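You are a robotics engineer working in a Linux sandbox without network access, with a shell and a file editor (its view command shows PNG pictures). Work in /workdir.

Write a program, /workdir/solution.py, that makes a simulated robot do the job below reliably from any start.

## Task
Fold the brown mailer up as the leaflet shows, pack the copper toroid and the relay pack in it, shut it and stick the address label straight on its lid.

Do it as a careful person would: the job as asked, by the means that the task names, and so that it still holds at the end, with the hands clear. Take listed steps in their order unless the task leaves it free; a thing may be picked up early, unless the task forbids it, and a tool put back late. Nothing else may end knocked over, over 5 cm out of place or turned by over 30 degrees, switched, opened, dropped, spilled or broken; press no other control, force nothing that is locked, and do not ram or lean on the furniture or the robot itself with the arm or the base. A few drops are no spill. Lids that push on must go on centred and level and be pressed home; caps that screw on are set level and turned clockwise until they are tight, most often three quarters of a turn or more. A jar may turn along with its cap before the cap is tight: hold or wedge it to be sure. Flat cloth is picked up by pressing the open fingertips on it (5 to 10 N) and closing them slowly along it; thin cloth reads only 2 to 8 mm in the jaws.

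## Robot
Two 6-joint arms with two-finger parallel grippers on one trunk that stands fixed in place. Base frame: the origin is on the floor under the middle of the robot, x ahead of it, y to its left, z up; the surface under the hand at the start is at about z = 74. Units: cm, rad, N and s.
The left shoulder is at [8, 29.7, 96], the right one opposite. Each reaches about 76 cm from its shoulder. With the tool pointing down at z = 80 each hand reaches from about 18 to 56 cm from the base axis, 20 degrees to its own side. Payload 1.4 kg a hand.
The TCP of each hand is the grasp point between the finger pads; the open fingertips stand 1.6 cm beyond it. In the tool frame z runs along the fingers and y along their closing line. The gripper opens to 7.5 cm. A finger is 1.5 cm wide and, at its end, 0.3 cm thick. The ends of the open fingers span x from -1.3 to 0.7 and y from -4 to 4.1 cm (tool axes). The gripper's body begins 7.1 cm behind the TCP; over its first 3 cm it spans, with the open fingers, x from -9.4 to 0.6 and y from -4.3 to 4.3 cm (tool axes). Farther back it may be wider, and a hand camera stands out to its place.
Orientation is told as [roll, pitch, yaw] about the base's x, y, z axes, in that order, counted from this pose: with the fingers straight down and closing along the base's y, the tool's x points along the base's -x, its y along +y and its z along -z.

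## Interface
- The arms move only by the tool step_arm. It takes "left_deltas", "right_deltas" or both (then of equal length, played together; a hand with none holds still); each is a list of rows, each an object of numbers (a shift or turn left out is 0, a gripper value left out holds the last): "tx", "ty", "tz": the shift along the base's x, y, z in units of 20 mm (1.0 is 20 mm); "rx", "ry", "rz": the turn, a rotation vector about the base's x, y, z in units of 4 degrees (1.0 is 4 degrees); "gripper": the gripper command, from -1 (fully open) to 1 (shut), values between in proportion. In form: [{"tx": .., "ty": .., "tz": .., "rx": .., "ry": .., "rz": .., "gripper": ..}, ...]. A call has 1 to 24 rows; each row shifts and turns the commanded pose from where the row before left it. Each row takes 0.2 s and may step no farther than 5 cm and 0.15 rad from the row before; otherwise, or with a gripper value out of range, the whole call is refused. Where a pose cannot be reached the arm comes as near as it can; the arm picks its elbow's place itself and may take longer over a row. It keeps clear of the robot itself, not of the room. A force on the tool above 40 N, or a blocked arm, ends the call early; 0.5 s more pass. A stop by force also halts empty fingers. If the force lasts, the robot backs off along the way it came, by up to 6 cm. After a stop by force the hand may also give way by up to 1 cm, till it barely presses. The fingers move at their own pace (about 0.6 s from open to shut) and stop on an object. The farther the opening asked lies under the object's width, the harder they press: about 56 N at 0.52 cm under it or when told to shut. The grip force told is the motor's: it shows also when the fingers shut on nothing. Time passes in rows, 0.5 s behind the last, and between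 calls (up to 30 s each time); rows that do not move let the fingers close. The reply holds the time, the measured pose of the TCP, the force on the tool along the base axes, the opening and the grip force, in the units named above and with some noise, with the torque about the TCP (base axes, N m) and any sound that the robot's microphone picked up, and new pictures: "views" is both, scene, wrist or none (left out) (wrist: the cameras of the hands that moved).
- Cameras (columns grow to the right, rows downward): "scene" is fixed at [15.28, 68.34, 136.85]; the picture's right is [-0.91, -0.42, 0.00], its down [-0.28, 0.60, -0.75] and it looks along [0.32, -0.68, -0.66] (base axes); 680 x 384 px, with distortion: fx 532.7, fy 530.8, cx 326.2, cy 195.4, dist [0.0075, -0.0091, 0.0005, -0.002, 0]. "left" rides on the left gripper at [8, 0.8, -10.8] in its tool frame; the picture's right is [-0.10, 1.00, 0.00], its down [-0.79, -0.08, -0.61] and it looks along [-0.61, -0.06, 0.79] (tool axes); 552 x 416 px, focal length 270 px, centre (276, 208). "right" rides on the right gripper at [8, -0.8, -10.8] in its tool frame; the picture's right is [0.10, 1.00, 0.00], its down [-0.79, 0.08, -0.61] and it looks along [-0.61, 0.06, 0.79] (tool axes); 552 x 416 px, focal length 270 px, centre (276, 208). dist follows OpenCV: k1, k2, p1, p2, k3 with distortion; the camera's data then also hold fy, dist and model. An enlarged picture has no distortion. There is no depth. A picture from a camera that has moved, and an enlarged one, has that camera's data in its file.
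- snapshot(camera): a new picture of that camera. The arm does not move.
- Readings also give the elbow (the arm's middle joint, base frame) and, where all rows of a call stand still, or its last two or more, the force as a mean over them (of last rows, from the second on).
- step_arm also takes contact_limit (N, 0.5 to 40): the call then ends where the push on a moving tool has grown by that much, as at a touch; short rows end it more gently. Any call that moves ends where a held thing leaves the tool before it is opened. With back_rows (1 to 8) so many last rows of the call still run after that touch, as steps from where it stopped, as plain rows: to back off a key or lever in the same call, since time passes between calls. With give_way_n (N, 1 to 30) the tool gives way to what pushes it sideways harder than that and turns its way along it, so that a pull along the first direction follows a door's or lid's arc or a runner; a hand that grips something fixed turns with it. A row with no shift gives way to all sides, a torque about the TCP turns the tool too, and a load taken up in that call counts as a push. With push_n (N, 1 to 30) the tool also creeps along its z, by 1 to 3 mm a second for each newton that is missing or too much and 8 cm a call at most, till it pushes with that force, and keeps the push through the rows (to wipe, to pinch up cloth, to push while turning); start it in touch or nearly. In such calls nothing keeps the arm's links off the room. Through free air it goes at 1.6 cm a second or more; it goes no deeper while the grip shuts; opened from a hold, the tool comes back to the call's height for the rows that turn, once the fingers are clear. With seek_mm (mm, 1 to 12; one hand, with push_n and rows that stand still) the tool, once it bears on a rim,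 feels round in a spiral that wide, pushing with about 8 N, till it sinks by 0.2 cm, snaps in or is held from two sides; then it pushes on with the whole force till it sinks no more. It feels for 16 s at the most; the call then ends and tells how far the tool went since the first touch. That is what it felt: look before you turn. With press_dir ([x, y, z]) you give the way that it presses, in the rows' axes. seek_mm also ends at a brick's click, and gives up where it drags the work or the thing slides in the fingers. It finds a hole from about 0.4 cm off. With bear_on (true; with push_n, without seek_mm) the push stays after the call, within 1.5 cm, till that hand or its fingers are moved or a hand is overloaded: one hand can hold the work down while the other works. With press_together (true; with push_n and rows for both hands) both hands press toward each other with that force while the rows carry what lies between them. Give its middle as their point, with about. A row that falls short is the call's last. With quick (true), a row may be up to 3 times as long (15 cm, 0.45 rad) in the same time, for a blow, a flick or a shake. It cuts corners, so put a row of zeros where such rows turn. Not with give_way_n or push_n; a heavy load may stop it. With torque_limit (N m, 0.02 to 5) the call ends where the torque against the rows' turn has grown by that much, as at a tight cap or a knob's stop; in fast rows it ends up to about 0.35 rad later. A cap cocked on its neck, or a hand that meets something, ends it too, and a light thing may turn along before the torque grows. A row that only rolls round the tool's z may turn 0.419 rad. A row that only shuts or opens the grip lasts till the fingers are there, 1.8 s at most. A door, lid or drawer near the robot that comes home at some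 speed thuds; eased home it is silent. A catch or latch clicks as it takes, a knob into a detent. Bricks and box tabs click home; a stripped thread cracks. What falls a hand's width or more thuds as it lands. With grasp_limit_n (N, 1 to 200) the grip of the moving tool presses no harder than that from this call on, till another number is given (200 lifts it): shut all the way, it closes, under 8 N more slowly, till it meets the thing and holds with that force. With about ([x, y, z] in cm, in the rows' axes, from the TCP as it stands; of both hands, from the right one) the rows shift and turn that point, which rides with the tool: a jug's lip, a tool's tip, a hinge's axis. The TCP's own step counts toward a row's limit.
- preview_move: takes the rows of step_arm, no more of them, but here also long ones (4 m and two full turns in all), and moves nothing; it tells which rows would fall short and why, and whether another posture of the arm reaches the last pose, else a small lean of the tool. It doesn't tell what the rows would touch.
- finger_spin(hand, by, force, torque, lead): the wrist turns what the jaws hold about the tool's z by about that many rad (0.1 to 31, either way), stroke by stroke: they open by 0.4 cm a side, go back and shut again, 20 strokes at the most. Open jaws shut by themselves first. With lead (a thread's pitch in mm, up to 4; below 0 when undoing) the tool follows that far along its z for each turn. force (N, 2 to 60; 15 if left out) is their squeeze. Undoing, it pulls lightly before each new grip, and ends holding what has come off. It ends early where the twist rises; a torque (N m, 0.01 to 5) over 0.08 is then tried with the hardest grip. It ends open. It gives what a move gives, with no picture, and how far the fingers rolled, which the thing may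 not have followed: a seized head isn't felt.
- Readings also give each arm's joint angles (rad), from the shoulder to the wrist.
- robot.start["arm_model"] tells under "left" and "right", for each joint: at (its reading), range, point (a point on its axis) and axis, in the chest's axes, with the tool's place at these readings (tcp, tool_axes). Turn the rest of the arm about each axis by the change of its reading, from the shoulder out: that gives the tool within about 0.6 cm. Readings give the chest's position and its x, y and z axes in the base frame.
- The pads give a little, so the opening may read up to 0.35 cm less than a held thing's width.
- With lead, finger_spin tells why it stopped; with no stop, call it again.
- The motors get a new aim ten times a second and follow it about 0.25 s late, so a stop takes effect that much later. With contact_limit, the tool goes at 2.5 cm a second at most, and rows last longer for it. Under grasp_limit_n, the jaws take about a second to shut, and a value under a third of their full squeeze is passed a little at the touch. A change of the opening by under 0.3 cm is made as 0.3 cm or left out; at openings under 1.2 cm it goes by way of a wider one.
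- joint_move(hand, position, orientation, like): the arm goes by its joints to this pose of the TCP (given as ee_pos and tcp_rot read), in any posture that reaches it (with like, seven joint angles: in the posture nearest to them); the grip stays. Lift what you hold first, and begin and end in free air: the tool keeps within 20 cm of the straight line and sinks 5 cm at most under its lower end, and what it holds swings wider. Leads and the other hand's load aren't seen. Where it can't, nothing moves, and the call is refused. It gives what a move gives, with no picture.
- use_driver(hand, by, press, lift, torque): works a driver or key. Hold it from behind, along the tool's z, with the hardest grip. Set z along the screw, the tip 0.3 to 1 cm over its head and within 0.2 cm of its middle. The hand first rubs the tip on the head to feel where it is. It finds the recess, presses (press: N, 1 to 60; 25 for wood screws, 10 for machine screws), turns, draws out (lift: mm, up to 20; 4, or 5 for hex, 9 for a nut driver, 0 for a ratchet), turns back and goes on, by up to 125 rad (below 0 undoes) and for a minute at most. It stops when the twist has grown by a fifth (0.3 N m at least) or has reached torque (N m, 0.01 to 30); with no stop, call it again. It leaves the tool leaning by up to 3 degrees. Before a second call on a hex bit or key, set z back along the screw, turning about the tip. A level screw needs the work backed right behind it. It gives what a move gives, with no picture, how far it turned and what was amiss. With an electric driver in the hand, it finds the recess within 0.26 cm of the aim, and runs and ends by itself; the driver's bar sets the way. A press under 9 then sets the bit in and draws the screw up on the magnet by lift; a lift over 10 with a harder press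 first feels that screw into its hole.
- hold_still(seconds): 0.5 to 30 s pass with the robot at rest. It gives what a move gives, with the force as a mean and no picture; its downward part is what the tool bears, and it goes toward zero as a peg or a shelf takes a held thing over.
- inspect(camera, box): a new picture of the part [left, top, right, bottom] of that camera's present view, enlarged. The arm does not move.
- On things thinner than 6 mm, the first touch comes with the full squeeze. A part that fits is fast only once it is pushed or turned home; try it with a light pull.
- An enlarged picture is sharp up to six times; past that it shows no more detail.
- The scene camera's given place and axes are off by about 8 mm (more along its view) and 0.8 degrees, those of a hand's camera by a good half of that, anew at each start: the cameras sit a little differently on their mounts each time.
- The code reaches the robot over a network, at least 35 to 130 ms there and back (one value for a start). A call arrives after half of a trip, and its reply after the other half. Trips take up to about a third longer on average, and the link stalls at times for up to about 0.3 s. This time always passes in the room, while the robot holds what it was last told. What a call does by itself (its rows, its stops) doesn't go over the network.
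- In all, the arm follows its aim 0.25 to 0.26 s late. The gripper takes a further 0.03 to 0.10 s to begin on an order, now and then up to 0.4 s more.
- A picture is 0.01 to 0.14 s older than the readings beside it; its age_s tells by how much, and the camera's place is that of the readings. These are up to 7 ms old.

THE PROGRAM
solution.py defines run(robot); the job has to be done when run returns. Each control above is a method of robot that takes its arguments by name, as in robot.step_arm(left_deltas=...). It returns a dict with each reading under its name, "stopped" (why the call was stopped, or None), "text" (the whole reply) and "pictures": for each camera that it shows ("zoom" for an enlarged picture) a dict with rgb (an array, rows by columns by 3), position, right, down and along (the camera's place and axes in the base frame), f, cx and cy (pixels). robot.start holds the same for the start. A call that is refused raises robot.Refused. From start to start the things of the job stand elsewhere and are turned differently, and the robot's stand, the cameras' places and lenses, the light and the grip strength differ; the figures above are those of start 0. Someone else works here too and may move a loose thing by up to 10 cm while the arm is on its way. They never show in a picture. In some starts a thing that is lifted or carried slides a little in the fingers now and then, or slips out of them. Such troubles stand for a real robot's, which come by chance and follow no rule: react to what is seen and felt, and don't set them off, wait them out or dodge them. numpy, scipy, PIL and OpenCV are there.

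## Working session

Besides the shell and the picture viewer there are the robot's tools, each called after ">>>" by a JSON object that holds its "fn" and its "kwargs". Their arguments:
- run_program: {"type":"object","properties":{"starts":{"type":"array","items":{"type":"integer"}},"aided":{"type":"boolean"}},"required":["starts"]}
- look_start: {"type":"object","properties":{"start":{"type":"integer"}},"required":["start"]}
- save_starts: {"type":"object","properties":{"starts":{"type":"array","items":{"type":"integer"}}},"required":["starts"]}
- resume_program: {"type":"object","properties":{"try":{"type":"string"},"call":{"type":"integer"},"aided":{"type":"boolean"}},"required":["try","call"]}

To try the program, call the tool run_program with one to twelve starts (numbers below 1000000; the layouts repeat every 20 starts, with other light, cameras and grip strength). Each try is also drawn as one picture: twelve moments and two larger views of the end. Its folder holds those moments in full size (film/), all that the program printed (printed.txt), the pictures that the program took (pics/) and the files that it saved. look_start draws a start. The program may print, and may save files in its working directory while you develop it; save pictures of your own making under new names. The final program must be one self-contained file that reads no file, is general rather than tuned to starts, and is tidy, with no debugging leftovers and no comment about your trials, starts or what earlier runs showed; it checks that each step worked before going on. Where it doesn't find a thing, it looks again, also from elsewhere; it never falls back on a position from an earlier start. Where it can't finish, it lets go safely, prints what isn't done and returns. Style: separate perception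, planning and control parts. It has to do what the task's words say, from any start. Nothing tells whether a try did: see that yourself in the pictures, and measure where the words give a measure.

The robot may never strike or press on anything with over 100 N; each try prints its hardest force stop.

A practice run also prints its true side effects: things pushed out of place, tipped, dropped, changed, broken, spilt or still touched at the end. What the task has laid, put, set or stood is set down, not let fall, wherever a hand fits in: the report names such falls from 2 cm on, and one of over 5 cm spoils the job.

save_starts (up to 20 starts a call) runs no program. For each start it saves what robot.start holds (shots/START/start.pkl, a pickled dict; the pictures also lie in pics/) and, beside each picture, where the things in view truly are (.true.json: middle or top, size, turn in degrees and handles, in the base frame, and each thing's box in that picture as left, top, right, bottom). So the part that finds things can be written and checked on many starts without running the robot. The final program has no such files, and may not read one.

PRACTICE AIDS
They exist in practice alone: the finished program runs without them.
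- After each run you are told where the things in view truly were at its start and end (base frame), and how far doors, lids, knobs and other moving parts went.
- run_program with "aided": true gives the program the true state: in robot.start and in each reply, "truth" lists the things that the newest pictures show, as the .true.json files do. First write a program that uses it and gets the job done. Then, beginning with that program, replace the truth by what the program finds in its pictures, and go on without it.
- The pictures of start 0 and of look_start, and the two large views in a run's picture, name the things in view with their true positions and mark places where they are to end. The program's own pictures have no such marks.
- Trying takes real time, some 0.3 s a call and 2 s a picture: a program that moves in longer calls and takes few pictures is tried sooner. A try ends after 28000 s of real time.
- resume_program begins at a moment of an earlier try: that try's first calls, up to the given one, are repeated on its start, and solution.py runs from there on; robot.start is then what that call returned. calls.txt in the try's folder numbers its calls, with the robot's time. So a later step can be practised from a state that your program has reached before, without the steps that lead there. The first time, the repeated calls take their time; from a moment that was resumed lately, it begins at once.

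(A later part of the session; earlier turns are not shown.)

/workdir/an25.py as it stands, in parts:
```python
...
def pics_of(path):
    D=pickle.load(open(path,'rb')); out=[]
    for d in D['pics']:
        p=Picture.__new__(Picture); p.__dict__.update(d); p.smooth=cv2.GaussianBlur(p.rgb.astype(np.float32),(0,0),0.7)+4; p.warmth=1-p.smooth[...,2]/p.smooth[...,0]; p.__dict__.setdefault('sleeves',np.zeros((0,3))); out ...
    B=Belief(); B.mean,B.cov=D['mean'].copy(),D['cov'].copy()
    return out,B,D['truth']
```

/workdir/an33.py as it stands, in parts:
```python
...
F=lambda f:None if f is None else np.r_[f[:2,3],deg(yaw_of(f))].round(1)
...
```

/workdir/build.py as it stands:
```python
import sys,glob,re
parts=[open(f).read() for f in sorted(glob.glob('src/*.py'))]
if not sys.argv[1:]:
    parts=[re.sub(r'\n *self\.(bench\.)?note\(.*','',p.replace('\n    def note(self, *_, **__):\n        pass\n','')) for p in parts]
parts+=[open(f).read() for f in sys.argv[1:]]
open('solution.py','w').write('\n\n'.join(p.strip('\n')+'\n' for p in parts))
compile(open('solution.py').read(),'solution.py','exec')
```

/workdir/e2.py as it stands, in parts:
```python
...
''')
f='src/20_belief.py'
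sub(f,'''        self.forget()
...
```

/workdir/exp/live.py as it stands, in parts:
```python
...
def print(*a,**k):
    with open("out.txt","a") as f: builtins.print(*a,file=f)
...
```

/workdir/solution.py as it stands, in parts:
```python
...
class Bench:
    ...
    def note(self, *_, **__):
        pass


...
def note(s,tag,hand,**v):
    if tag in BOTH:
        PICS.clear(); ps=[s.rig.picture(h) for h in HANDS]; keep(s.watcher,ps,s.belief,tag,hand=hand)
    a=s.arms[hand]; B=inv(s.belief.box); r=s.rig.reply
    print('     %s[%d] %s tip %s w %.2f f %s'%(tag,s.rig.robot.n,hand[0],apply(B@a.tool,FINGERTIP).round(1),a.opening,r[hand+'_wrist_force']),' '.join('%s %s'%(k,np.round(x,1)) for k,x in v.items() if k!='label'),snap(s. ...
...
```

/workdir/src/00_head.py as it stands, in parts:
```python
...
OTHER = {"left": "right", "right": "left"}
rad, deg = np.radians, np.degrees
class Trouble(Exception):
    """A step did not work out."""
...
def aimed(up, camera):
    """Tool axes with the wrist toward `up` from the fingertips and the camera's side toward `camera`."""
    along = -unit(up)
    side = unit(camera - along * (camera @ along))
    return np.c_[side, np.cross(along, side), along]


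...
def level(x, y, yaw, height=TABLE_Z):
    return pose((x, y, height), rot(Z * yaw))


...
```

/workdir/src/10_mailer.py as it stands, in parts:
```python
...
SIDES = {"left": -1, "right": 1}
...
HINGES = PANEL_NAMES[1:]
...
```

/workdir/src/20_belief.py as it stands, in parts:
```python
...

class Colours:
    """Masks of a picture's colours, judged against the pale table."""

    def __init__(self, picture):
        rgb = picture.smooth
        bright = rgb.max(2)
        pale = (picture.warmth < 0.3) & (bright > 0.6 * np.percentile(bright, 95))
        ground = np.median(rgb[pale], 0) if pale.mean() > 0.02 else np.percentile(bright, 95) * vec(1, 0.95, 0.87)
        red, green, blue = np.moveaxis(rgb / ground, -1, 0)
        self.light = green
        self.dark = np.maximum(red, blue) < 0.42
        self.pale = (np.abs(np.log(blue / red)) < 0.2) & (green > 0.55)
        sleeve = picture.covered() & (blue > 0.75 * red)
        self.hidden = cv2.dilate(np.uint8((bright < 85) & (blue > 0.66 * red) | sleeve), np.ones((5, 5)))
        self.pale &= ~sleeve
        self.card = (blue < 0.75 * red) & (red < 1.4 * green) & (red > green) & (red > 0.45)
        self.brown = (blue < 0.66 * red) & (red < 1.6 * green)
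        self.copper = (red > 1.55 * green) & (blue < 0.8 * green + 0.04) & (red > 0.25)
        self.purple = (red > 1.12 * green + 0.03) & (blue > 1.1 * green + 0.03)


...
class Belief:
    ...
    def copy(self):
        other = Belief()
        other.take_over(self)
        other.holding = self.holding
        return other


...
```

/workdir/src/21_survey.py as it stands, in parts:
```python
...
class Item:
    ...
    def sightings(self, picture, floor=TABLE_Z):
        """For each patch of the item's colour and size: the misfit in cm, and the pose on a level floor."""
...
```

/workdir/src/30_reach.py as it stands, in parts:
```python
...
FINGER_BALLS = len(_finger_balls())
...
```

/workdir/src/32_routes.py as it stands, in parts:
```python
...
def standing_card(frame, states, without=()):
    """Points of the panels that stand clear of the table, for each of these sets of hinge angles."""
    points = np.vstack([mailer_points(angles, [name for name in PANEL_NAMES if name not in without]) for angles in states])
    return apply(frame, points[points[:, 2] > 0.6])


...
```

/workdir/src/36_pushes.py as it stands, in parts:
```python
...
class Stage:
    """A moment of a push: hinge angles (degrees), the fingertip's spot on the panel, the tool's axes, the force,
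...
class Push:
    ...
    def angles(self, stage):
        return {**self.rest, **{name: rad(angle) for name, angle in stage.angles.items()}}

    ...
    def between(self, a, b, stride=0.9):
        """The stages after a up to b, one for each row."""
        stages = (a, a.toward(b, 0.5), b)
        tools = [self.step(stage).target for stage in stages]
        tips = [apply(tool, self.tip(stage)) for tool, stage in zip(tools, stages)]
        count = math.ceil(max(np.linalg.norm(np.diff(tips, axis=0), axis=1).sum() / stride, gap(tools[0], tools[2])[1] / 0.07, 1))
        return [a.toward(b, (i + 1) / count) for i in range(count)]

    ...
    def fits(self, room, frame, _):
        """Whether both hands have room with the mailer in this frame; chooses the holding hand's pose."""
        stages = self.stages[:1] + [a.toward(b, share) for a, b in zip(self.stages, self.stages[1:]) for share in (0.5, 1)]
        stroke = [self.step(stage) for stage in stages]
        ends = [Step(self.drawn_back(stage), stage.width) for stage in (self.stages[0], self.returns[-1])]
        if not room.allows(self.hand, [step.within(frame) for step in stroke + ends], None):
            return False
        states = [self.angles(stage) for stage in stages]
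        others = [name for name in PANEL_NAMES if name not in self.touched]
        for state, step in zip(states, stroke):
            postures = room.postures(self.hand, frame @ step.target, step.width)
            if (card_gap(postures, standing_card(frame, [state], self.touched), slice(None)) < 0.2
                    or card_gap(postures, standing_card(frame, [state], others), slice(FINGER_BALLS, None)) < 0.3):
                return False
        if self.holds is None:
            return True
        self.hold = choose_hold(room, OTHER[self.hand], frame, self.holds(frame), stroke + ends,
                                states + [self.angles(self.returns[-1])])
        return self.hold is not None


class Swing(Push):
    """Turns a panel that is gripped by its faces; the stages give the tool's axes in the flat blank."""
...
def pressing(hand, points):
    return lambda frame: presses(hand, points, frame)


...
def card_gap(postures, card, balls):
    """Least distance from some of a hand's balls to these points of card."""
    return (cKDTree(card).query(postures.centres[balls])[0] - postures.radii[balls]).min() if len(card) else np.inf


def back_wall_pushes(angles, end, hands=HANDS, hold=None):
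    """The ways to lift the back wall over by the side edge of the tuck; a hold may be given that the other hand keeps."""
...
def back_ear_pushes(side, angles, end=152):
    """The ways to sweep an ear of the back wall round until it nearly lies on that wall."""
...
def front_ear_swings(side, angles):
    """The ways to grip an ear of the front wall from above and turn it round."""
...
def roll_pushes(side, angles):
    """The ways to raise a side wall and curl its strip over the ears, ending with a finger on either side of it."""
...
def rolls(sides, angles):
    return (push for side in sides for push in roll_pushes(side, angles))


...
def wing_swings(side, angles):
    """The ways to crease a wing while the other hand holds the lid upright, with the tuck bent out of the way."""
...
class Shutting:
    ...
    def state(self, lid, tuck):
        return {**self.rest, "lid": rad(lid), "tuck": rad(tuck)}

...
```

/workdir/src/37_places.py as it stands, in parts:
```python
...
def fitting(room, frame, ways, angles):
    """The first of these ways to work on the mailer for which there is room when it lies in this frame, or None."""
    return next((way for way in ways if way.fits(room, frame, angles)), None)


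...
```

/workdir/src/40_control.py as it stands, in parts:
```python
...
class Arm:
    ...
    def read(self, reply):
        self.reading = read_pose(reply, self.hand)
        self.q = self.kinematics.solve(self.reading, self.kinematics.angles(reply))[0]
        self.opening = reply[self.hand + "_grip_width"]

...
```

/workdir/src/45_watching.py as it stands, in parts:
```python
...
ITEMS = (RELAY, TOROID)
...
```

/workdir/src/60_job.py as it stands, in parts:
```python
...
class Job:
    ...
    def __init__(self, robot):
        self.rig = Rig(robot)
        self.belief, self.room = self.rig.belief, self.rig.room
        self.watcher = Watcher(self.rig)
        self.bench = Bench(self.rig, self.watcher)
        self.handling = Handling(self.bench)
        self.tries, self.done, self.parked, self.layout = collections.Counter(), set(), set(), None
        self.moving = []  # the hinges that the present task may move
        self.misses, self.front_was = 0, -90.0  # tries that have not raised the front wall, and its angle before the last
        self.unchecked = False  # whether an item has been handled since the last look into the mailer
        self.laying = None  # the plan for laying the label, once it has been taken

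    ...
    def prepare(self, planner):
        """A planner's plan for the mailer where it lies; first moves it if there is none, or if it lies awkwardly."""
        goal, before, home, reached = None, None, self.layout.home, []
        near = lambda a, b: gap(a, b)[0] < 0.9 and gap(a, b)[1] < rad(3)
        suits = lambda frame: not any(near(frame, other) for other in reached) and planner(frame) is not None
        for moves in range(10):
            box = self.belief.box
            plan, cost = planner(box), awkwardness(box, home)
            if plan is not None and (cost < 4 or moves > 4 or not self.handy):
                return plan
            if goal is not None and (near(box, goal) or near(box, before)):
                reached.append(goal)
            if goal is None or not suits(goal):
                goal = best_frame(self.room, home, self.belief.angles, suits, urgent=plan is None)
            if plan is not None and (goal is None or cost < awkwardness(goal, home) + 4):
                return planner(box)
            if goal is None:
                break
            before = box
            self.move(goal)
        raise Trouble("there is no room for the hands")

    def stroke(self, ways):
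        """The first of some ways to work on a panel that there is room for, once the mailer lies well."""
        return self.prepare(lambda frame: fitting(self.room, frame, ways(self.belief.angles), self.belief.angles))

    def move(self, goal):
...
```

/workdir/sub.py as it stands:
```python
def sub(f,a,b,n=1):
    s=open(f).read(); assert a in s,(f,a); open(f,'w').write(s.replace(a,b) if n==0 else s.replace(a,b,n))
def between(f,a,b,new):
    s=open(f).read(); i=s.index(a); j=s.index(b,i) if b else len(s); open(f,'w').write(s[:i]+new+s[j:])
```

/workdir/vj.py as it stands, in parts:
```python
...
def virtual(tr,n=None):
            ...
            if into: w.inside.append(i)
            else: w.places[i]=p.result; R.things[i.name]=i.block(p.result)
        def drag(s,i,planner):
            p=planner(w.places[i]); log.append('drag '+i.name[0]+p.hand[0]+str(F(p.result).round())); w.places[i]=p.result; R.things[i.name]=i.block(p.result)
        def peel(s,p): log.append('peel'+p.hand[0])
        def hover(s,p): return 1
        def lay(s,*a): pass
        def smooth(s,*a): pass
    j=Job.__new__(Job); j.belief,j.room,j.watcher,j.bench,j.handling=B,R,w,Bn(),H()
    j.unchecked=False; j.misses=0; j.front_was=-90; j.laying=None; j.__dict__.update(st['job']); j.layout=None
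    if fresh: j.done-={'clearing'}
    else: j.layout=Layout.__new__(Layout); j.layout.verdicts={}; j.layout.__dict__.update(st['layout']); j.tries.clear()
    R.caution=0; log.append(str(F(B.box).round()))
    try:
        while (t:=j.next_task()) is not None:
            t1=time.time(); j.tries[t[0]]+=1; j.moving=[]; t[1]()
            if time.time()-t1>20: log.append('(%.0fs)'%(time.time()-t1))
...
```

```bash
cd /workdir && cp -r src old/src_0850 && python3 - <<'E'
from sub import *
sub('src/20_belief.py','''        self.purple = (red > 1.12 * green + 0.03) & (blue > 1.1 * green + 0.03)
''','''        self.purple = spread((red > 1.12 * green + 0.03) & (blue > 1.1 * green + 0.03),
                             (red + blue > 2.06 * green + 0.024) & (blue > 0.98 * green))
''')
sub('src/20_belief.py','''class Colours:
''','''def spread(sure, faint):
    """The patches of a sure mask, with what adjoins them of a faint one."""
    count, patches = cv2.connectedComponents(np.uint8(sure | faint))
    return (np.bincount(patches[sure], minlength=count) > 8)[patches]


class Colours:
''')
E
cat > an112.py <<'E'
exec(open('an33.py').read())
files=sorted(glob.glob('runs/14[0-3]_start*/k*_survey.pkl')+glob.glob('runs/13[5-9]_start*/k*_survey.pkl'))[int(sys.argv[1])::2]
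for f in files:
    P,B,T=pics_of(f); P=P[-7:]
    if not T: continue
    out=[]
    for it in ITEMS:
        t=T.get(it.name)
        if t is None: continue
        pos=np.array(t['centre'])
        S=[(m,fr) for p in P for m,fr in it.sightings(p) if 14<fr[0,3]<80 and abs(fr[1,3])<55]
        good=[m for m,fr in S if np.linalg.norm(fr[:2,3]-pos[:2])<3.5]; bad=[(round(m,2),F(fr)[:2].round()) for m,fr in S if np.linalg.norm(fr[:2,3]-pos[:2])>=3.5]
        if len(good)<2 or bad: out.append((it.name,len(good),pos[:2],bad))
    if out: print(f[5:18],out)
print('done',len(files))
E
(timeout 250 python3 an112.py 0 & timeout 250 python3 an112.py 1; wait) 2>&1 | tail -30 | cut -c1-260
```

```text
done 49
done 49
```

```bash
cd /workdir && python3 - <<'E'
from sub import *
between('src/36_pushes.py','def front_ear_swings(','def roll_pushes(','''def front_ear_swings(side, angles):
    """The ways to grip an ear of the front wall from above and turn it round, if need be with that wall leant outward."""
    name, s, wall = side + " front ear", SIDES[side], deg(angles["front"])
    for out, (end, slant, start) in itertools.product((0, 6, 12), ((160, 0, 20), (156, 8, 24), (160, 0, 32))):
        axes, start = aimed(-Y - s * X * math.tan(rad(slant)), -s * X), max(start, deg(angles[name]))
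        stage = lambda ear, width=0: Stage({name: ear, "front": wall - out * (ear > start)}, (11.5 * s, -7.1), axes, 0, 0, width)
        yield Swing(side, name, angles, [stage(start, 5), stage(start), stage(90), stage(end)], [stage(94), stage(94, 2.5)],
                    pressing(OTHER[side], [(-u * s, v) for u, v in ((5, 0), (12, 0), (13.5, -2.5))]), touched=["front"])


''')
E
sed -n 213,228p src/36_pushes.py; cat > an113.py <<'E'
exec(open('an33.py').read())
st,R,B,places=state('143_start113',315)
for k in list(R.things):
    if k!='table': del R.things[k]
rng=np.random.default_rng(int(sys.argv[1])); U=rng.uniform
frames=[level(x,y,rad(t)) for x,y,t in ((37.5,-3,-92),(37.5,3,-92),(37.5,-9,-92),(37.5,-15,-92),(39,9,-92),(36,-3,-84),(40,-3,-100),(41,0,-92),(34,0,-92))]
def base():
    A={k:U(-3,3) for k in HINGES}
    for s in SIDES: A[s+' outer']=U(-1,7)
    A.update(front=U(71,90),back=U(78,93)); return A
def rolled(A,s):
    A.update({s+' outer':89.5,s+' top':89.5,s+' inner':89.5,s+' front ear':89.5,s+' back ear':89.5}); A['front']=U(85,91); A['back']=U(87,93); return A
E_=lambda:U(79,100)
def ears(A): 
    A.update({s+e:E_() for s in SIDES for e in (' front ear',' back ear')}); return A
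box=lambda:rolled(rolled(base(),'left'),'right')
again=lambda:rng.choice([0,0,U(20,81)])
T={'rbe':lambda:({**base(),'right back ear':again()},lambda A:back_ear_pushes('right',A)),
 'lbe':lambda:({**base(),'right back ear':E_(),'left back ear':again()},lambda A:back_ear_pushes('left',A)),
 'lfe':lambda:({**base(),'right back ear':E_(),'left back ear':E_(),'left front ear':again()},lambda A:front_ear_swings('left',A)),
 'rfe':lambda:({**ears(base()),'right front ear':again()},lambda A:front_ear_swings('right',A)),
 'upright':lambda:({**ears(base()),'back':U(62,81)},back_wall_uprightings),
 'crease':lambda:({**base(),'back':U(58,88)},wall_creases),
 'bpush':lambda:({**base(),'back':U(14,58)},lambda A:back_wall_pushes(A,132)),
 'tilt':lambda:({**base(),'back':U(0,9)},base_tilts),
 'roll1':lambda:({**ears(base()),'back':U(81,93)},lambda A:rolls(['right','left'],A)),
 'roll2':lambda:(rolled(ears(base()),'right'),lambda A:rolls(['left'],A)),
 'rwing':lambda:({**box(),'lid':U(-6,12),'right wing':again()},lambda A:wing_swings('right',A)),
 'lwing':lambda:({**box(),'lid':U(-6,12),'right wing':U(80,96),'left wing':again()},lambda A:wing_swings('left',A)),
 'tuck':lambda:({**box(),'lid':U(-6,12),'right wing':U(80,96),'left wing':U(80,96),'tuck':rng.choice([0,0,U(10,49)])},tuck_swings),
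 'shut':lambda:({**box(),'lid':rng.choice([U(-6,15),U(10,60)]),'right wing':U(80,96),'left wing':U(80,96),'tuck':U(44,100)},shuttings)}
names=list(T)[int(sys.argv[1])%2::2] if len(sys.argv)<3 else sys.argv[2:]
for name in names:
    t0=time.time(); bad=[]; n=0; cnt=[]
    while time.time()-t0<14 and n<30:
        D,ways=T[name](); A={**B.angles,**{k:rad(v) for k,v in D.items()}}; n+=1
        k=next((i for i,f in enumerate(frames) if fitting(R,f,ways(A),A) is not None),None); cnt.append(k)
        if k is None: bad.append({k:round(v) for k,v in D.items() if abs(v)>7.5 and v!=89.5 or k=='lid'})
    print(name,n,'bad',len(bad),collections.Counter(cnt).most_common(4),flush=True)
    for b in bad[:5]: print('    ',b)
E
(timeout 250 python3 an113.py 0 > v/f0.txt & timeout 250 python3 an113.py 1 > v/f1.txt; wait) 2>&1 | tail; cat v/f0.txt v/f1.txt | cut -c1-220
```

```text
def front_ear_swings(side, angles):
    """The ways to grip an ear of the front wall from above and turn it round, if need be with that wall leant outward."""
    name, s, wall = side + " front ear", SIDES[side], deg(angles["front"])
    for out, (end, slant, start) in itertools.product((0, 6, 12), ((160, 0, 20), (156, 8, 24), (160, 0, 32))):
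        axes, start = aimed(-Y - s * X * math.tan(rad(slant)), -s * X), max(start, deg(angles[name]))
        stage = lambda ear, width=0: Stage({name: ear, "front": wall - out * (ear > start)}, (11.5 * s, -7.1), axes, 0, 0, width)
        yield Swing(side, name, angles, [stage(start, 5), stage(start), stage(90), stage(end)], [stage(94), stage(94, 2.5)],
                    pressing(OTHER[side], [(-u * s, v) for u, v in ((5, 0), (12, 0), (13.5, -2.5))]), touched=["front"])


def roll_pushes(side, angles):
    """The ways to raise a side wall and curl its strip over the ears, ending with a finger on either side of it."""
    s = SIDES[side]
    names = [side + part for part in (" outer", " top", " inner")]
rbe 30 bad 0 [(0, 30)]
lfe 30 bad 4 [(0, 26), (None, 4)]
     {'front': 87, 'back': 85, 'lid': 1, 'left back ear': 90, 'left front ear': 78, 'right back ear': 96}
     {'front': 89, 'back': 87, 'lid': -1, 'left back ear': 91, 'left front ear': 67, 'right back ear': 84}
     {'front': 81, 'back': 87, 'lid': -2, 'left back ear': 92, 'left front ear': 71, 'right back ear': 81}
     {'front': 85, 'back': 79, 'lid': 2, 'left back ear': 87, 'left front ear': 72, 'right back ear': 85}
upright 30 bad 0 [(0, 30)]
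bpush 30 bad 0 [(0, 30)]
roll1 30 bad 4 [(0, 26), (None, 4)]
     {'front': 79, 'back': 93, 'lid': 2, 'left back ear': 91, 'left front ear': 83, 'right back ear': 92, 'right front ear': 83}
     {'front': 79, 'back': 93, 'lid': 2, 'left back ear': 85, 'left front ear': 86, 'right back ear': 85, 'right front ear': 82}
     {'front': 81, 'back': 93, 'lid': 2, 'left back ear': 89, 'left front ear': 88, 'right back ear': 79, 'right front ear': 98}
     {'front': 85, 'back': 92, 'lid': 3, 'left back ear': 89, 'left front ear': 84, 'right back ear': 89, 'right front ear': 88}
rwing 30 bad 0 [(0, 30)]
tuck 8 bad 5 [(None, 5), (0, 3)]
     {'front': 88, 'back': 93, 'lid': 10, 'left wing': 83, 'right wing': 81}
     {'front': 88, 'back': 93, 'lid': 10, 'left wing': 84, 'right wing': 84}
     {'front': 89, 'back': 91, 'lid': -1, 'tuck': 46, 'left wing': 95, 'right wing': 93}
     {'front': 89, 'back': 92, 'lid': -4, 'left wing': 92, 'right wing': 90}
     {'front': 87, 'back': 91, 'lid': 7, 'left wing': 95, 'right wing': 82}
lbe 30 bad 0 [(0, 30)]
rfe 30 bad 4 [(0, 26), (None, 4)]
     {'front': 87, 'back': 80, 'lid': 1, 'left back ear': 88, 'left front ear': 97, 'right back ear': 86, 'right front ear': 81}
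     {'front': 87, 'back': 85, 'lid': 1, 'left back ear': 97, 'left front ear': 93, 'right back ear': 94, 'right front ear': 66}
     {'front': 76, 'back': 91, 'lid': 3, 'left back ear': 79, 'left front ear': 98, 'right back ear': 86, 'right front ear': 77}
     {'front': 89, 'back': 86, 'lid': -1, 'left back ear': 94, 'left front ear': 99, 'right back ear': 89, 'right front ear': 48}
crease 30 bad 0 [(0, 29), (5, 1)]
tilt 30 bad 0 [(0, 30)]
roll2 30 bad 4 [(0, 26), (None, 4)]
     {'front': 86, 'back': 93, 'lid': 0, 'left back ear': 86, 'left front ear': 85}
     {'front': 87, 'back': 91, 'lid': 3, 'left back ear': 99, 'left front ear': 98}
     {'front': 86, 'back': 92, 'lid': 0, 'left back ear': 96, 'left front ear': 96}
     {'front': 89, 'back': 92, 'lid': 2, 'left back ear': 92, 'left front ear': 81}
lwing 30 bad 0 [(0, 30)]
shut 30 bad 1 [(0, 29), (None, 1)]
     {'front': 91, 'back': 90, 'lid': 59, 'tuck': 60, 'left wing': 87, 'right wing': 94}
```

```bash
cd /workdir && grep -n "^class Room" -A110 src/30_reach.py | cut -c1-170; grep -n "caution" src/*.py | cut -c1-170
```

```text
110:class Room:
111-    """What the arms have to keep clear of."""
112-
113-    BEAM = Block(pose((0, 0, 81)), (16.6, 43, 5.3))
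114-
115-    def __init__(self, kinematics, belief):
116-        self.kinematics, self.belief, self.things = kinematics, belief, {}
117-        self.loads = {}  # for a hand that holds something bulky: points of it, in the tool frame
118-        self.caution = 0.0  # more distance to keep from the robot itself, after it has refused a move
119-
120-    def without(self, *names):
121-        room = copy.copy(self)
122-        room.things = {name: thing for name, thing in self.things.items() if name not in names}
123-        return room
124-
125-    def beside(self, hand, steps):
126-        """The room that is left while a hand goes through these steps."""
127-        room = copy.copy(self)
128-        room.things = {**self.things, hand: Balls(self.commanded(hand, steps), ARM_GAP + self.caution)}
129-        return room
130-
131-    def postures(self, hand, tools, widths=0.0):
132-        return Postures(self.kinematics[hand], np.asarray(tools), widths)
133-
134-    def commanded(self, hand, steps):
135-        """The postures that the motors are sent to for these steps: off by the arm's errors, and farther in a push."""
136-        arm, tools = self.kinematics[hand], []
137-        for step, q in zip(steps, self.postures(hand, [step.target for step in steps]).q):
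138-            tool = step.target if step.force is None else arm.chain(q + arm.lead(q, step.force, step.at))[0]
139-            tools.append(twisted(tool, -self.belief.arm_error(hand, error_basis(arm, q, 0))))
140-        return self.postures(hand, tools, [step.width or 0 for step in steps])
141-
142-    def body_leeway(self, hand, postures):
143-        """For each posture, how far (cm) it stays from the robot's body and from the joints' limits."""
144-        centres, radii, own = postures.centres, postures.radii, slice(len(HAND_BALLS))
145-        column = np.linalg.norm((centres[..., own, :] - self.kinematics[hand].points[0])[..., :2], axis=-1)
146-        return np.minimum.reduce([(self.BEAM.distance(centres) - radii).min(-1), (column - radii[own] - 8).min(-1),
147-                                  deg(postures.margin) / 5])
148-
149-    def balls(self, hand, postures):
150-        """The centres and radii of the balls that cover an arm and its load."""
151-        if hand not in self.loads:
152-            return postures.centres, postures.radii
153-        load = postures.tools[..., None, :3, 3] + self.loads[hand] @ np.swapaxes(postures.tools[..., :3, :3], -1, -2)
154-        return np.concatenate([postures.centres, load], -2), np.r_[postures.radii, np.full(load.shape[-2], 1.5)]
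155-
156-    def leeway(self, hand, postures, card=None):
157-        """As the body's leeway, with the table, the things on it and these points of card counted in."""
158-        (centres, radii), body = self.balls(hand, postures), slice(FINGER_BALLS, None)
159-        gaps = [self.body_leeway(hand, postures), (centres[..., body, 2] - radii[body] - TABLE_Z).min(-1)]
160-        gaps += [(block.distance(centres) - radii).min(-1) for block in self.things.values()]
161-        if card is not None and len(card):
162-            gaps.append((cKDTree(card).query(centres, distance_upper_bound=9)[0] - radii).min(-1))
163-        return np.minimum.reduce(gaps)
164-
165-    def allows(self, hand, stroke, card, margin=0.4):
166-        """Whether a hand can go through these steps."""
167-        postures = self.postures(hand, [step.target for step in stroke], [step.width or 0 for step in stroke])
168-        return (self.leeway(hand, postures, card).min() > margin
169-                and self.body_leeway(hand, self.commanded(hand, stroke)).min() > 0.6 + self.caution)
src/30_reach.py:118:        self.caution = 0.0  # more distance to keep from the robot itself, after it has refused a move
src/30_reach.py:128:        room.things = {**self.things, hand: Balls(self.commanded(hand, steps), ARM_GAP + self.caution)}
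src/30_reach.py:169:                and self.body_leeway(hand, self.commanded(hand, stroke)).min() > 0.6 + self.caution)
src/32_routes.py:130:            if min(room.body_leeway(hand, pushing).min() - 0.4, apart - ARM_GAP) > room.caution:
src/37_places.py:134:        spare = np.minimum(room.leeway(hand, postures), room.body_leeway(hand, postures) - 1.5 - room.caution)
src/37_places.py:161:            count = np.sum(np.minimum.accumulate(room.leeway(hand, postures).min(1)) > 0.8 + room.caution)
src/40_control.py:155:            self.room.caution = min(self.room.caution + 0.4 * short, 1.6)
src/60_job.py:83:                self.room.caution = 0.0
```

```bash
cd /workdir && python3 - <<'E'
from sub import *
sub('src/30_reach.py','''after it has refused a move

''','''after it has refused a move
        self.give = 0.0  # how far the hands may bend standing card aside

    def yielding(self, give):
        room = copy.copy(self)
        room.give = give
        return room

''')
sub('src/30_reach.py','''distance_upper_bound=9)[0] - radii).min(-1))''','''distance_upper_bound=9)[0] - radii).min(-1) + self.give)''')
sub('src/36_pushes.py','''            if (card_gap(postures, standing_card(frame, [state], self.touched), slice(None)) < 0.2
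                    or card_gap(postures, standing_card(frame, [state], others), slice(FINGER_BALLS, None)) < 0.3):
''','''            if (card_gap(postures, standing_card(frame, [state], self.touched), slice(None)) + room.give < 0.2
                    or card_gap(postures, standing_card(frame, [state], others), slice(FINGER_BALLS, None)) + room.give < 0.3):
''')
sub('src/60_job.py','''        self.unchecked = False  # whether an''','''        self.cramps = 0  # how often in a row no room has been found for the hands
        self.unchecked = False  # whether an''')
sub('src/60_job.py','''                self.room.caution = 0.0
''','''                self.room.caution, self.cramps = 0.0, 0
''')
sub('src/60_job.py','''        raise Trouble("there is no room for the hands")
''','''        self.cramps += 1
        raise Trouble("there is no room for the hands")
''')
sub('src/60_job.py','''        return self.prepare(lambda frame: fitting(self.room, frame, ways(self.belief.angles), self.belief.angles))
''','''        room = self.room.yielding(0.6 * min(self.cramps, 3))
        return self.prepare(lambda frame: fitting(room, frame, ways(self.belief.angles), self.belief.angles))
''')
s=open('an113.py').read()
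s=s.replace("""        k=next((i for i,f in enumerate(frames) if fitting(R,f,ways(A),A) is not None),None); cnt.append(k)
        if k is None: bad.append({k:round(v) for k,v in D.items() if abs(v)>7.5 and v!=89.5 or k=='lid'})""","""        k=next(((g,i) for g in (0,.6,1.2,1.8) for i,f in enumerate(frames[:4]+frames[6:7]) if fitting(R.yielding(g),f,ways(A),A) is not None),None); cnt.append(k)
        if k is None or k[0]>1: bad.append((k,{k:round(v) for k,v in D.items() if abs(v)>7.5 and v!=89.5 or k=='lid'}))""").replace('<14 and','<25 and').replace('most_common(4)','most_common(6)')
open('an113.py','w').write(s)
E
(timeout 250 python3 an113.py 0 tuck lfe shut > v/f0.txt & timeout 250 python3 an113.py 1 roll1 roll2 rfe tuck > v/f1.txt; wait) 2>&1 | tail; cat v/f0.txt v/f1.txt | cut -c1-220
```

```text
tuck 12 bad 0 [((0.6, 0), 7), ((0, 0), 5)]
lfe 30 bad 3 [((0, 0), 26), ((1.2, 0), 3), ((0.6, 0), 1)]
     ((1.2, 0), {'front': 87, 'back': 81, 'lid': 2, 'left back ear': 99, 'left front ear': 64, 'right back ear': 91})
     ((1.2, 0), {'front': 83, 'back': 88, 'lid': 2, 'left back ear': 94, 'left front ear': 52, 'right back ear': 91})
     ((1.2, 0), {'front': 81, 'back': 92, 'lid': 0, 'left back ear': 95, 'left front ear': 67, 'right back ear': 86})
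shut 30 bad 0 [((0, 0), 28), ((0.6, 0), 2)]
roll1 30 bad 0 [((0, 0), 29), ((0.6, 0), 1)]
roll2 30 bad 0 [((0, 0), 28), ((0.6, 0), 2)]
rfe 30 bad 1 [((0, 0), 28), ((0.6, 0), 1), ((1.2, 0), 1)]
     ((1.2, 0), {'front': 89, 'back': 84, 'lid': 1, 'left back ear': 84, 'left front ear': 98, 'right back ear': 84, 'right front ear': 74})
tuck 13 bad 0 [((0.6, 0), 8), ((0, 0), 5)]
```

```bash
cd /workdir && (timeout 200 python3 vj.py 143_start184:312 2>&1 | tail -25 | cut -c1-160); python3 build.py && python3 unused.py | head -5; awk 'length>132' solution.py | wc -l; grep -c "note(" solution.py
```

```text
Traceback (most recent call last):
  File "/workdir/vj.py", line 62, in <module>
    virtual(*[int(x) if x.isdigit() else x for x in a.split(':')])
    ~~~~~~~^^^^^^^^^^^^^^^^^^^^^^^^^^^^^^^^^^^^^^^^^^^^^^^^^^^^^^^
  File "/workdir/vj.py", line 54, in virtual
    t1=time.time(); j.tries[t[0]]+=1; j.moving=[]; t[1]()
                                                   ~~~~^^
  File "<string>", line 190, in fold_ear
  File "<string>", line 125, in stroke
AttributeError: 'Job' object has no attribute 'cramps'
unused [('copper', 366), ('purple', 367)]
3670 lines; longest 132 over140 0 over 120 145
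[(485, '"""The camera\'s mount, shifted so that the open fingertips l'), (591, '"""Whether a picture from above shows a good part of the ite'), (613, '"""How bright the picture is, with fine print wiped out, for'), (636, 'finger = np.array([(x, y + picture.opening / 2, TIP + 0.4 - '), (931, 'trial = belief.copy()'), (933, 'fit_mailer(trial, pictures)'), (935, 'search_hinge(trial, pictures, name, table)'), (936, 'belief.expect(name, deg(trial.angles[name]), 3)'), (1180, 'room is scant, and the row from which on the fingers may mov'), (1228, 'trial, hand, first = list(route), random.choice(list(targets'), (1231, 'trial[i] = {**route[i], hand: route[i][hand] + shift}'), (1232, 'lack, route = min((lack, route), (shortfall(trial), trial), '), (1286, '"""One row\'s aim for one hand: the tool\'s pose, the opening,'), (1314, '"""Raises a flat panel with one hand: one open finger stands'), (1511, 'how far the finger stays off the panel, and the opening."""'), (1529, '"""`returns` are the stages on the way back; `finger` picks '), (1822, '"""Shuts the lid with one open hand: its front finger bends '), (1826, "REACH, WIDE = 3.6, 5.6  # of the fingertips beyond the tuck'"), (1853, '"""The wrist\'s lean and the opening with one fingertip on th'), (2100, 'PLAY = 0.6  # by which the fingers open to let go'), (2101, 'opening = OPEN'), (2154, 'PRESS, opening = 8.0, 0.0'), (2206, '"""A transfer of an item into the open mailer, or None. The '), (2295, 'self.grip, self.opening = self.closing(0), 2 * FLAP * math.s'), (2311, 'if not allows([self.viewing, self.approach, self.astride], s'), (2397, 'self.opening = reply[self.hand + "_grip_width"]'), (2630, 'picture.opening = arm.opening'), (2703, 'if arm.opening <= OPEN - 0.1:'), (2824, '"""The items that are seen to lie in the open mailer."""'),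 (2936, 'if self.arms[hand].opening < plan.WIDTH + 0.4 or self.rig.re'), (2937, 'self.open_pinch(hand, frame, path[-1])'), (2942, 'self.open_pinch(hand, frame, path[-1])'), (2945, 'def open_pinch(self, hand, frame, last):'), (3005, 'if isinstance(hold, Grip) and self.arms[holder].opening < 0.'), (3039, 'if self.arms[hand].opening < 0.1:'), (3078, 'if self.arms[side].opening < 0.6:'), (3143, 'if self.arms[hand].opening < 0.1:'), (3201, 'width = min(max(arm.opening + 1.5, 2.5), OPEN)'), (3229, 'self.rig.travel({plan.hand: plan.opening}, **{plan.hand: pla'), (3238, 'if self.room.body_leeway(plan.hand, self.room.commanded(plan'), (3253, 'return self.arms[plan.hand].opening > min(plan.width, 4.2) -'), (3268, 'if abs(self.arms[hand].opening - plan.width) > 0.8:'), (3316, 'self.rig.travel({hand: plan.opening}, **{hand: self.watcher.'), (3327, 'self.bench.play(label, **{hand: [Step(plan.closing(plan.pitc'), (3333, 'self.bench.play(label, **{hand: [Step(plan.astride @ pose(-b'), (3430, 'open_sides = [side for side in ("right", "left") if side + "'), (3435, 'if len(open_sides) == 2 and self.angle("back") < 9 and self.'), (3437, 'if len(open_sides) == 2 and ("back" not in self.done or self'), (3439, 'for side, end in [(side, "back") for side in open_sides] + ['), (3443, 'if open_sides and self.angle("back") < (81 if self.tries["up'), (3445, 'if open_sides:'), (3446, 'return "rolling", functools.partial(self.roll, open_sides), '), (3480, 'print(f"{name}: {trouble}")'), (3490, 'print(f"looking: {trouble}")'), (3664, 'print("The mailer is folded, packed, shut and labelled.")'), (3666, 'print(f"Not done: {trouble}")')]
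0
0
```

```bash
cd /workdir && sed -i '$d' unused.py; tail -3 unused.py | cut -c1-200; grep -n "Job" vj.py | cut -c1-250; sed -i 's/j=Job.__new__(Job);/j=Job.__new__(Job); j.cramps=0;/' vj.py; (timeout 200 python3 vj.py 143_start184:312 2>&1 | tail -25 | cut -c1-160)
```

```text
        u=st-loads-{'_','self','cls'}
        if u: print(f.name,f.lineno,u)
L=s.split('\n'); print(len(L),'lines; longest',max(map(len,L)),'over140',sum(len(l)>140 for l in L),'over 120',sum(len(l)>120 for l in L))
47:    j=Job.__new__(Job); j.belief,j.room,j.watcher,j.bench,j.handling=B,R,w,Bn(),H()
143_start184 L4 [38. -17. -94.] lfe rfe roll C[38 -3 -92] roll pack rl pack cl rw lw t shut peelr DONE 4s
```

```bash
cd /workdir && cp -r src old/src_0855 && cp solution.py old/solution_0855.py && python3 -c "
import importlib.util
s=importlib.util.spec_from_file_location('s','solution.py');m=importlib.util.module_from_spec(s);s.loader.exec_module(m);print('ok',m.run)" && grep -n "open(\|pickle\|truth" solution.py
```

```text
ok <function run at 0x7fcf038f3060>
```

>>> {"fn": "run_program", "kwargs": {"starts": [200,201,202,203,204,205,206,207,208,209,210,211]}}

```text
start 200: the program ran to its end; ended at 1538 s after 664 calls; force stops 0; side effects: none; picture: runs/144_start200/film.png
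truly, at the start (base frame, cm): brown mailer middle [30.8, 9.6, 74.1], turned -117.0 degrees; copper toroid middle [30.2, 29.4, 74.8], turned 84.0 degrees; brown mailer inside top [31.2, 9.4, 74.3], turned -117.0 degrees; relay pack middle [48.2, 26.7, 74.8], turned -68.0 degrees; address label middle [40.0, -22.6, 81.6], turned -54.0 degrees; brown mailer right outer wall middle [25.6, -0.8, 74.1], turned to -0.0 degrees (shut 90.0, open 0.0); brown mailer right wall top middle [24.2, -3.7, 74.1], turned to -0.0 degrees (shut 90.0, open 0.0); brown mailer right back ear middle [32.5, -3.0, 74.1], turned to 0.0 degrees (shut 90.0, open 0.0); brown mailer right inner wall middle [22.8, -6.4, 74.1], turned to -0.0 degrees (shut 90.0, open 0.0); brown mailer left inner wall middle [38.8, 25.5, 74.1], turned to -0.0 degrees (shut 90.0, open 0.0); brown mailer right front ear middle [19.7, 3.4, 74.1], turned to -0.0 degrees (shut 90.0, open 0.0); brown mailer left wall top middle [37.4, 22.8, 74.1], turned to -0.0 degrees (shut 90.0, open 0.0); brown mailer left outer wall middle [36.0, 20.0, 74.1], turned to -0.0 degrees (shut 90.0, open 0.0); brown mailer left front ear middle [29.0, 22.1, 74.1], turned to -0.0 degrees (shut 90.0, open 0.0); brown mailer back wall middle [37.4, 6.3, 74.1], turned to -0.0 degrees (shut 90.0, open 0.0); brown mailer right lid wing middle [39.4, -5.6, 74.1], turned to 0.0 degrees (shut 90.0, open 0.0)
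truly, at the end (base frame, cm): brown mailer middle [29.0, 10.6, 75.5], turned -91.0 degrees; copper toroid middle [26.1, 40.2, 74.8], turned 23.0 degrees; brown mailer inside top [29.4, 10.6, 75.6], turned -91.0 degrees; address label middle [40.0, -22.6, 81.5], turned -54.0 degrees; brown mailer left inner wall middle [29.3, 28.4, 75.6], turned to 0.2 degrees (shut 90.0, open 0.0); brown mailer left wall top middle [29.3, 25.4, 75.6], turned to 0.2 degrees (shut 90.0, open 0.0); brown mailer left front ear middle [25.1, 21.1, 79.5], turned to 0.2 degrees (shut 90.0, open 0.0); label feeder middle [44.6, -19.2, 77.7], turned -54.0 degrees; brown mailer left outer wall middle [29.2, 22.2, 75.6], turned to 0.3 degrees (shut 90.0, open 0.0); brown mailer left back ear middle [36.1, 20.9, 74.2], turned to 0.7 degrees (shut 90.0, open 0.0); brown mailer left lid wing middle [43.5, 20.0, 74.2], turned to 0.8 degrees (shut 90.0, open 0.0); brown mailer front wall middle [24.9, 10.6, 79.7], turned to 78.4 degrees (shut 90.0, open 0.0); brown mailer back wall middle [36.1, 10.4, 74.2], turned to 17.5 degrees (shut 90.0, open 0.0); brown mailer lid middle [43.3, 10.3, 74.2], turned to -0.4 degrees (shut 90.0, open 0.0); brown mailer right inner wall middle [28.7, -7.3, 75.7], turned to 0.6 degrees (shut 90.0, open 0.0); brown mailer tuck flap middle [50.1, 10.2, 74.2], turned to 1.0 degrees (shut 90.0, open 0.0)
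truly, parts that move: brown mailer right outer wall turns from 90 (shut) to 0 (open) degrees: -0 at the start, -0.2 to 3.5 on the way, 0.8 at the end; brown mailer right wall top turns from 90 (shut) to 0 (open) degrees: -0 at the start, -3.3 to 1.8 on the way, 1.2 at the end; brown mailer right back ear turns from 90 (shut) to 0 (open) degrees: 0 at the start, 0 to 1.6 on the way, 1.4 at the end; brown mailer right inner wall turns from 90 (shut) to 0 (open) degrees: -0 at the start, -2.8 to 1.7 on the way, 0.6 at the end; brown mailer left inner wall turns from 90 (shut) to 0 (open) degrees: -0 at the start, -0 to 1 on the way, 0.2 at the end; brown mailer right front ear turns from 90 (shut) to 0 (open) degrees: -0 at the start, -1.5 to 0.6 on the way, -1.4 at the end; brown mailer left wall top turns from 90 (shut) to 0 (open) degrees: -0 at the start, -0.6 to 1.4 on the way, 0.2 at the end; brown mailer left outer wall turns from 90 (shut) to 0 (open) degrees: -0 at the start, -0.3 to 3.1 on the way, 0.3 at the end
back: the mailer is not where it was
back: the back wall has not risen
back: the mailer is not where it was
right back ear: there is no room for the hands
right back ear: there is no room for the hands
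right back ear: there is no room for the hands
back: the mailer is not where it was
back: the mailer is not where it was
back: the mailer is not where it was
right back ear: there is no room for the hands
Not done: right back ear: it did not work out in several tries

start 201: the program ran to its end; ended at 1528 s after 719 calls; force stops 0; side effects: none; picture: runs/144_start201/film.png
truly, at the start (base frame, cm): brown mailer middle [36.0, -9.8, 74.1], turned 124.0 degrees; copper toroid middle [37.2, 8.5, 74.8], turned -155.0 degrees; brown mailer inside top [35.7, -10.0, 74.3], turned 124.0 degrees; relay pack middle [46.8, 29.0, 74.8], turned 97.0 degrees; address label middle [36.9, -48.6, 81.6], turned -89.0 degrees; brown mailer left back ear middle [36.0, -22.5, 74.1], turned to 0.0 degrees (shut 90.0, open 0.0); brown mailer right front ear middle [36.1, 2.9, 74.1], turned to -0.0 degrees (shut 90.0, open 0.0); brown mailer back wall middle [30.0, -13.9, 74.1], turned to -0.0 degrees (shut 90.0, open 0.0); brown mailer right inner wall middle [26.0, 4.9, 74.1], turned to 0.0 degrees (shut 90.0, open 0.0); brown mailer left lid wing middle [29.5, -26.0, 74.1], turned to 0.0 degrees (shut 90.0, open 0.0); brown mailer right wall top middle [27.7, 2.4, 74.1], turned to -0.0 degrees (shut 90.0, open 0.0); brown mailer left outer wall middle [42.6, -19.4, 74.1], turned to -0.0 degrees (shut 90.0, open 0.0); brown mailer right outer wall middle [29.5, -0.2, 74.1], turned to -0.0 degrees (shut 90.0, open 0.0); brown mailer lid middle [24.0, -18.0, 74.1], turned to -0.0 degrees (shut 90.0, open 0.0); brown mailer left wall top middle [44.4, -22.0, 74.1], turned to -0.0 degrees (shut 90.0, open 0.0); brown mailer left inner wall middle [46.1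, -24.5, 74.1], turned to -0.0 degrees (shut 90.0, open 0.0)
truly, at the end (base frame, cm): brown mailer middle [41.7, -18.3, 74.1], turned -90.0 degrees; address label middle [42.0, -19.3, 79.8], turned -90.0 degrees; brown mailer right wall top middle [41.7, -26.8, 79.8], turned to 80.4 degrees (shut 90.0, open 0.0); brown mailer right front ear middle [39.0, -26.8, 76.8], turned to 89.4 degrees (shut 90.0, open 0.0); brown mailer right lid wing middle [41.8, -26.0, 77.6], turned to 89.3 degrees (shut 90.0, open 0.0); brown mailer right inner wall middle [41.7, -26.4, 77.1], turned to 98.7 degrees (shut 90.0, open 0.0); brown mailer right outer wall middle [41.7, -27.1, 77.0], turned to 89.6 degrees (shut 90.0, open 0.0); brown mailer lid middle [41.7, -18.3, 79.6], turned to 91.2 degrees (shut 90.0, open 0.0); brown mailer front wall middle [37.1, -18.3, 76.9], turned to 89.1 degrees (shut 90.0, open 0.0); brown mailer tuck flap middle [37.4, -18.3, 76.9], turned to 88.3 degrees (shut 90.0, open 0.0); brown mailer back wall middle [46.2, -18.3, 77.0], turned to 91.3 degrees (shut 90.0, open 0.0); label feeder middle [42.5, -48.4, 77.7], turned -89.0 degrees; brown mailer left wall top middle [41.7, -9.8, 79.8], turned to 83.7 degrees (shut 90.0, open 0.0); brown mailer left lid wing middle [41.8, -10.6, 77.6], turned to 90.4 degrees (shut 90.0, open 0.0); brown mailer left inner wall middle [41.7, -10.1, 77.1], turned to 95.6 degrees (shut 90.0, open 0.0); brown mailer left outer wall middle [41.7, -9.4, 77.0], turned to 89.5 degrees (shut 90.0, open 0.0)
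truly, parts that move: brown mailer left back ear turns from 90 (shut) to 0 (open) degrees: 0 at the start, -12.6 to 157.1 on the way, 89.4 at the end; brown mailer right front ear turns from 90 (shut) to 0 (open) degrees: -0 at the start, -0 to 153 on the way, 89.4 at the end; brown mailer back wall turns from 90 (shut) to 0 (open) degrees: -0 at the start, -0.1 to 142.3 on the way, 91.3 at the end; brown mailer right inner wall turns from 90 (shut) to 0 (open) degrees: 0 at the start, 0 to 109.2 on the way, 98.7 at the end; brown mailer left lid wing turns from 90 (shut) to 0 (open) degrees: 0 at the start, 0 to 151.4 on the way, 90.4 at the end; brown mailer right wall top turns from 90 (shut) to 0 (open) degrees: -0 at the start, -0 to 92.9 on the way, 80.4 at the end; brown mailer left outer wall turns from 90 (shut) to 0 (open) degrees: -0 at the start, -0.1 to 90.4 on the way, 89.5 at the end; brown mailer right outer wall turns from 90 (shut) to 0 (open) degrees: -0 at the start, -0 to 90.5 on the way, 89.6 at the end
copper toroid: the fingers missed the copper toroid
The mailer is folded, packed, shut and labelled.

start 202: the program ran to its end; ended at 1520 s after 729 calls; force stops 0; side effects: none; picture: runs/144_start202/film.png
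truly, at the start (base frame, cm): brown mailer middle [45.6, 7.0, 74.1], turned 89.0 degrees; copper toroid middle [28.5, 27.8, 74.8], turned -85.0 degrees; brown mailer inside top [45.2, 7.0, 74.3], turned 89.0 degrees; relay pack middle [51.6, 34.6, 74.8], turned 172.0 degrees; address label middle [26.8, -36.8, 81.6], turned -93.0 degrees; brown mailer left lid wing middle [30.9, -2.4, 74.1], turned to 0.0 degrees (shut 90.0, open 0.0); brown mailer right lid wing middle [31.3, 17.0, 74.1], turned to 0.0 degrees (shut 90.0, open 0.0); brown mailer right back ear middle [38.6, 17.6, 74.1], turned to 0.0 degrees (shut 90.0, open 0.0); brown mailer tuck flap middle [24.2, 7.5, 74.1], turned to -0.0 degrees (shut 90.0, open 0.0); brown mailer lid middle [31.0, 7.3, 74.1], turned to -0.0 degrees (shut 90.0, open 0.0); brown mailer left back ear middle [38.2, -3.3, 74.1], turned to 0.0 degrees (shut 90.0, open 0.0); brown mailer right wall top middle [45.9, 21.8, 74.1], turned to -0.0 degrees (shut 90.0, open 0.0); brown mailer right outer wall middle [45.8, 18.7, 74.1], turned to -0.0 degrees (shut 90.0, open 0.0); brown mailer right inner wall middle [46.0, 24.9, 74.1], turned to -0.0 degrees (shut 90.0, open 0.0); brown mailer back wall middle [38.2, 7.2, 74.1], turned to -0.0 degrees (shut 90.0, open 0.0); brown mailer left outer wall middle [45.4, -4.6, 74.1], turned to -0.0 degrees (shut 90.0, open 0.0)
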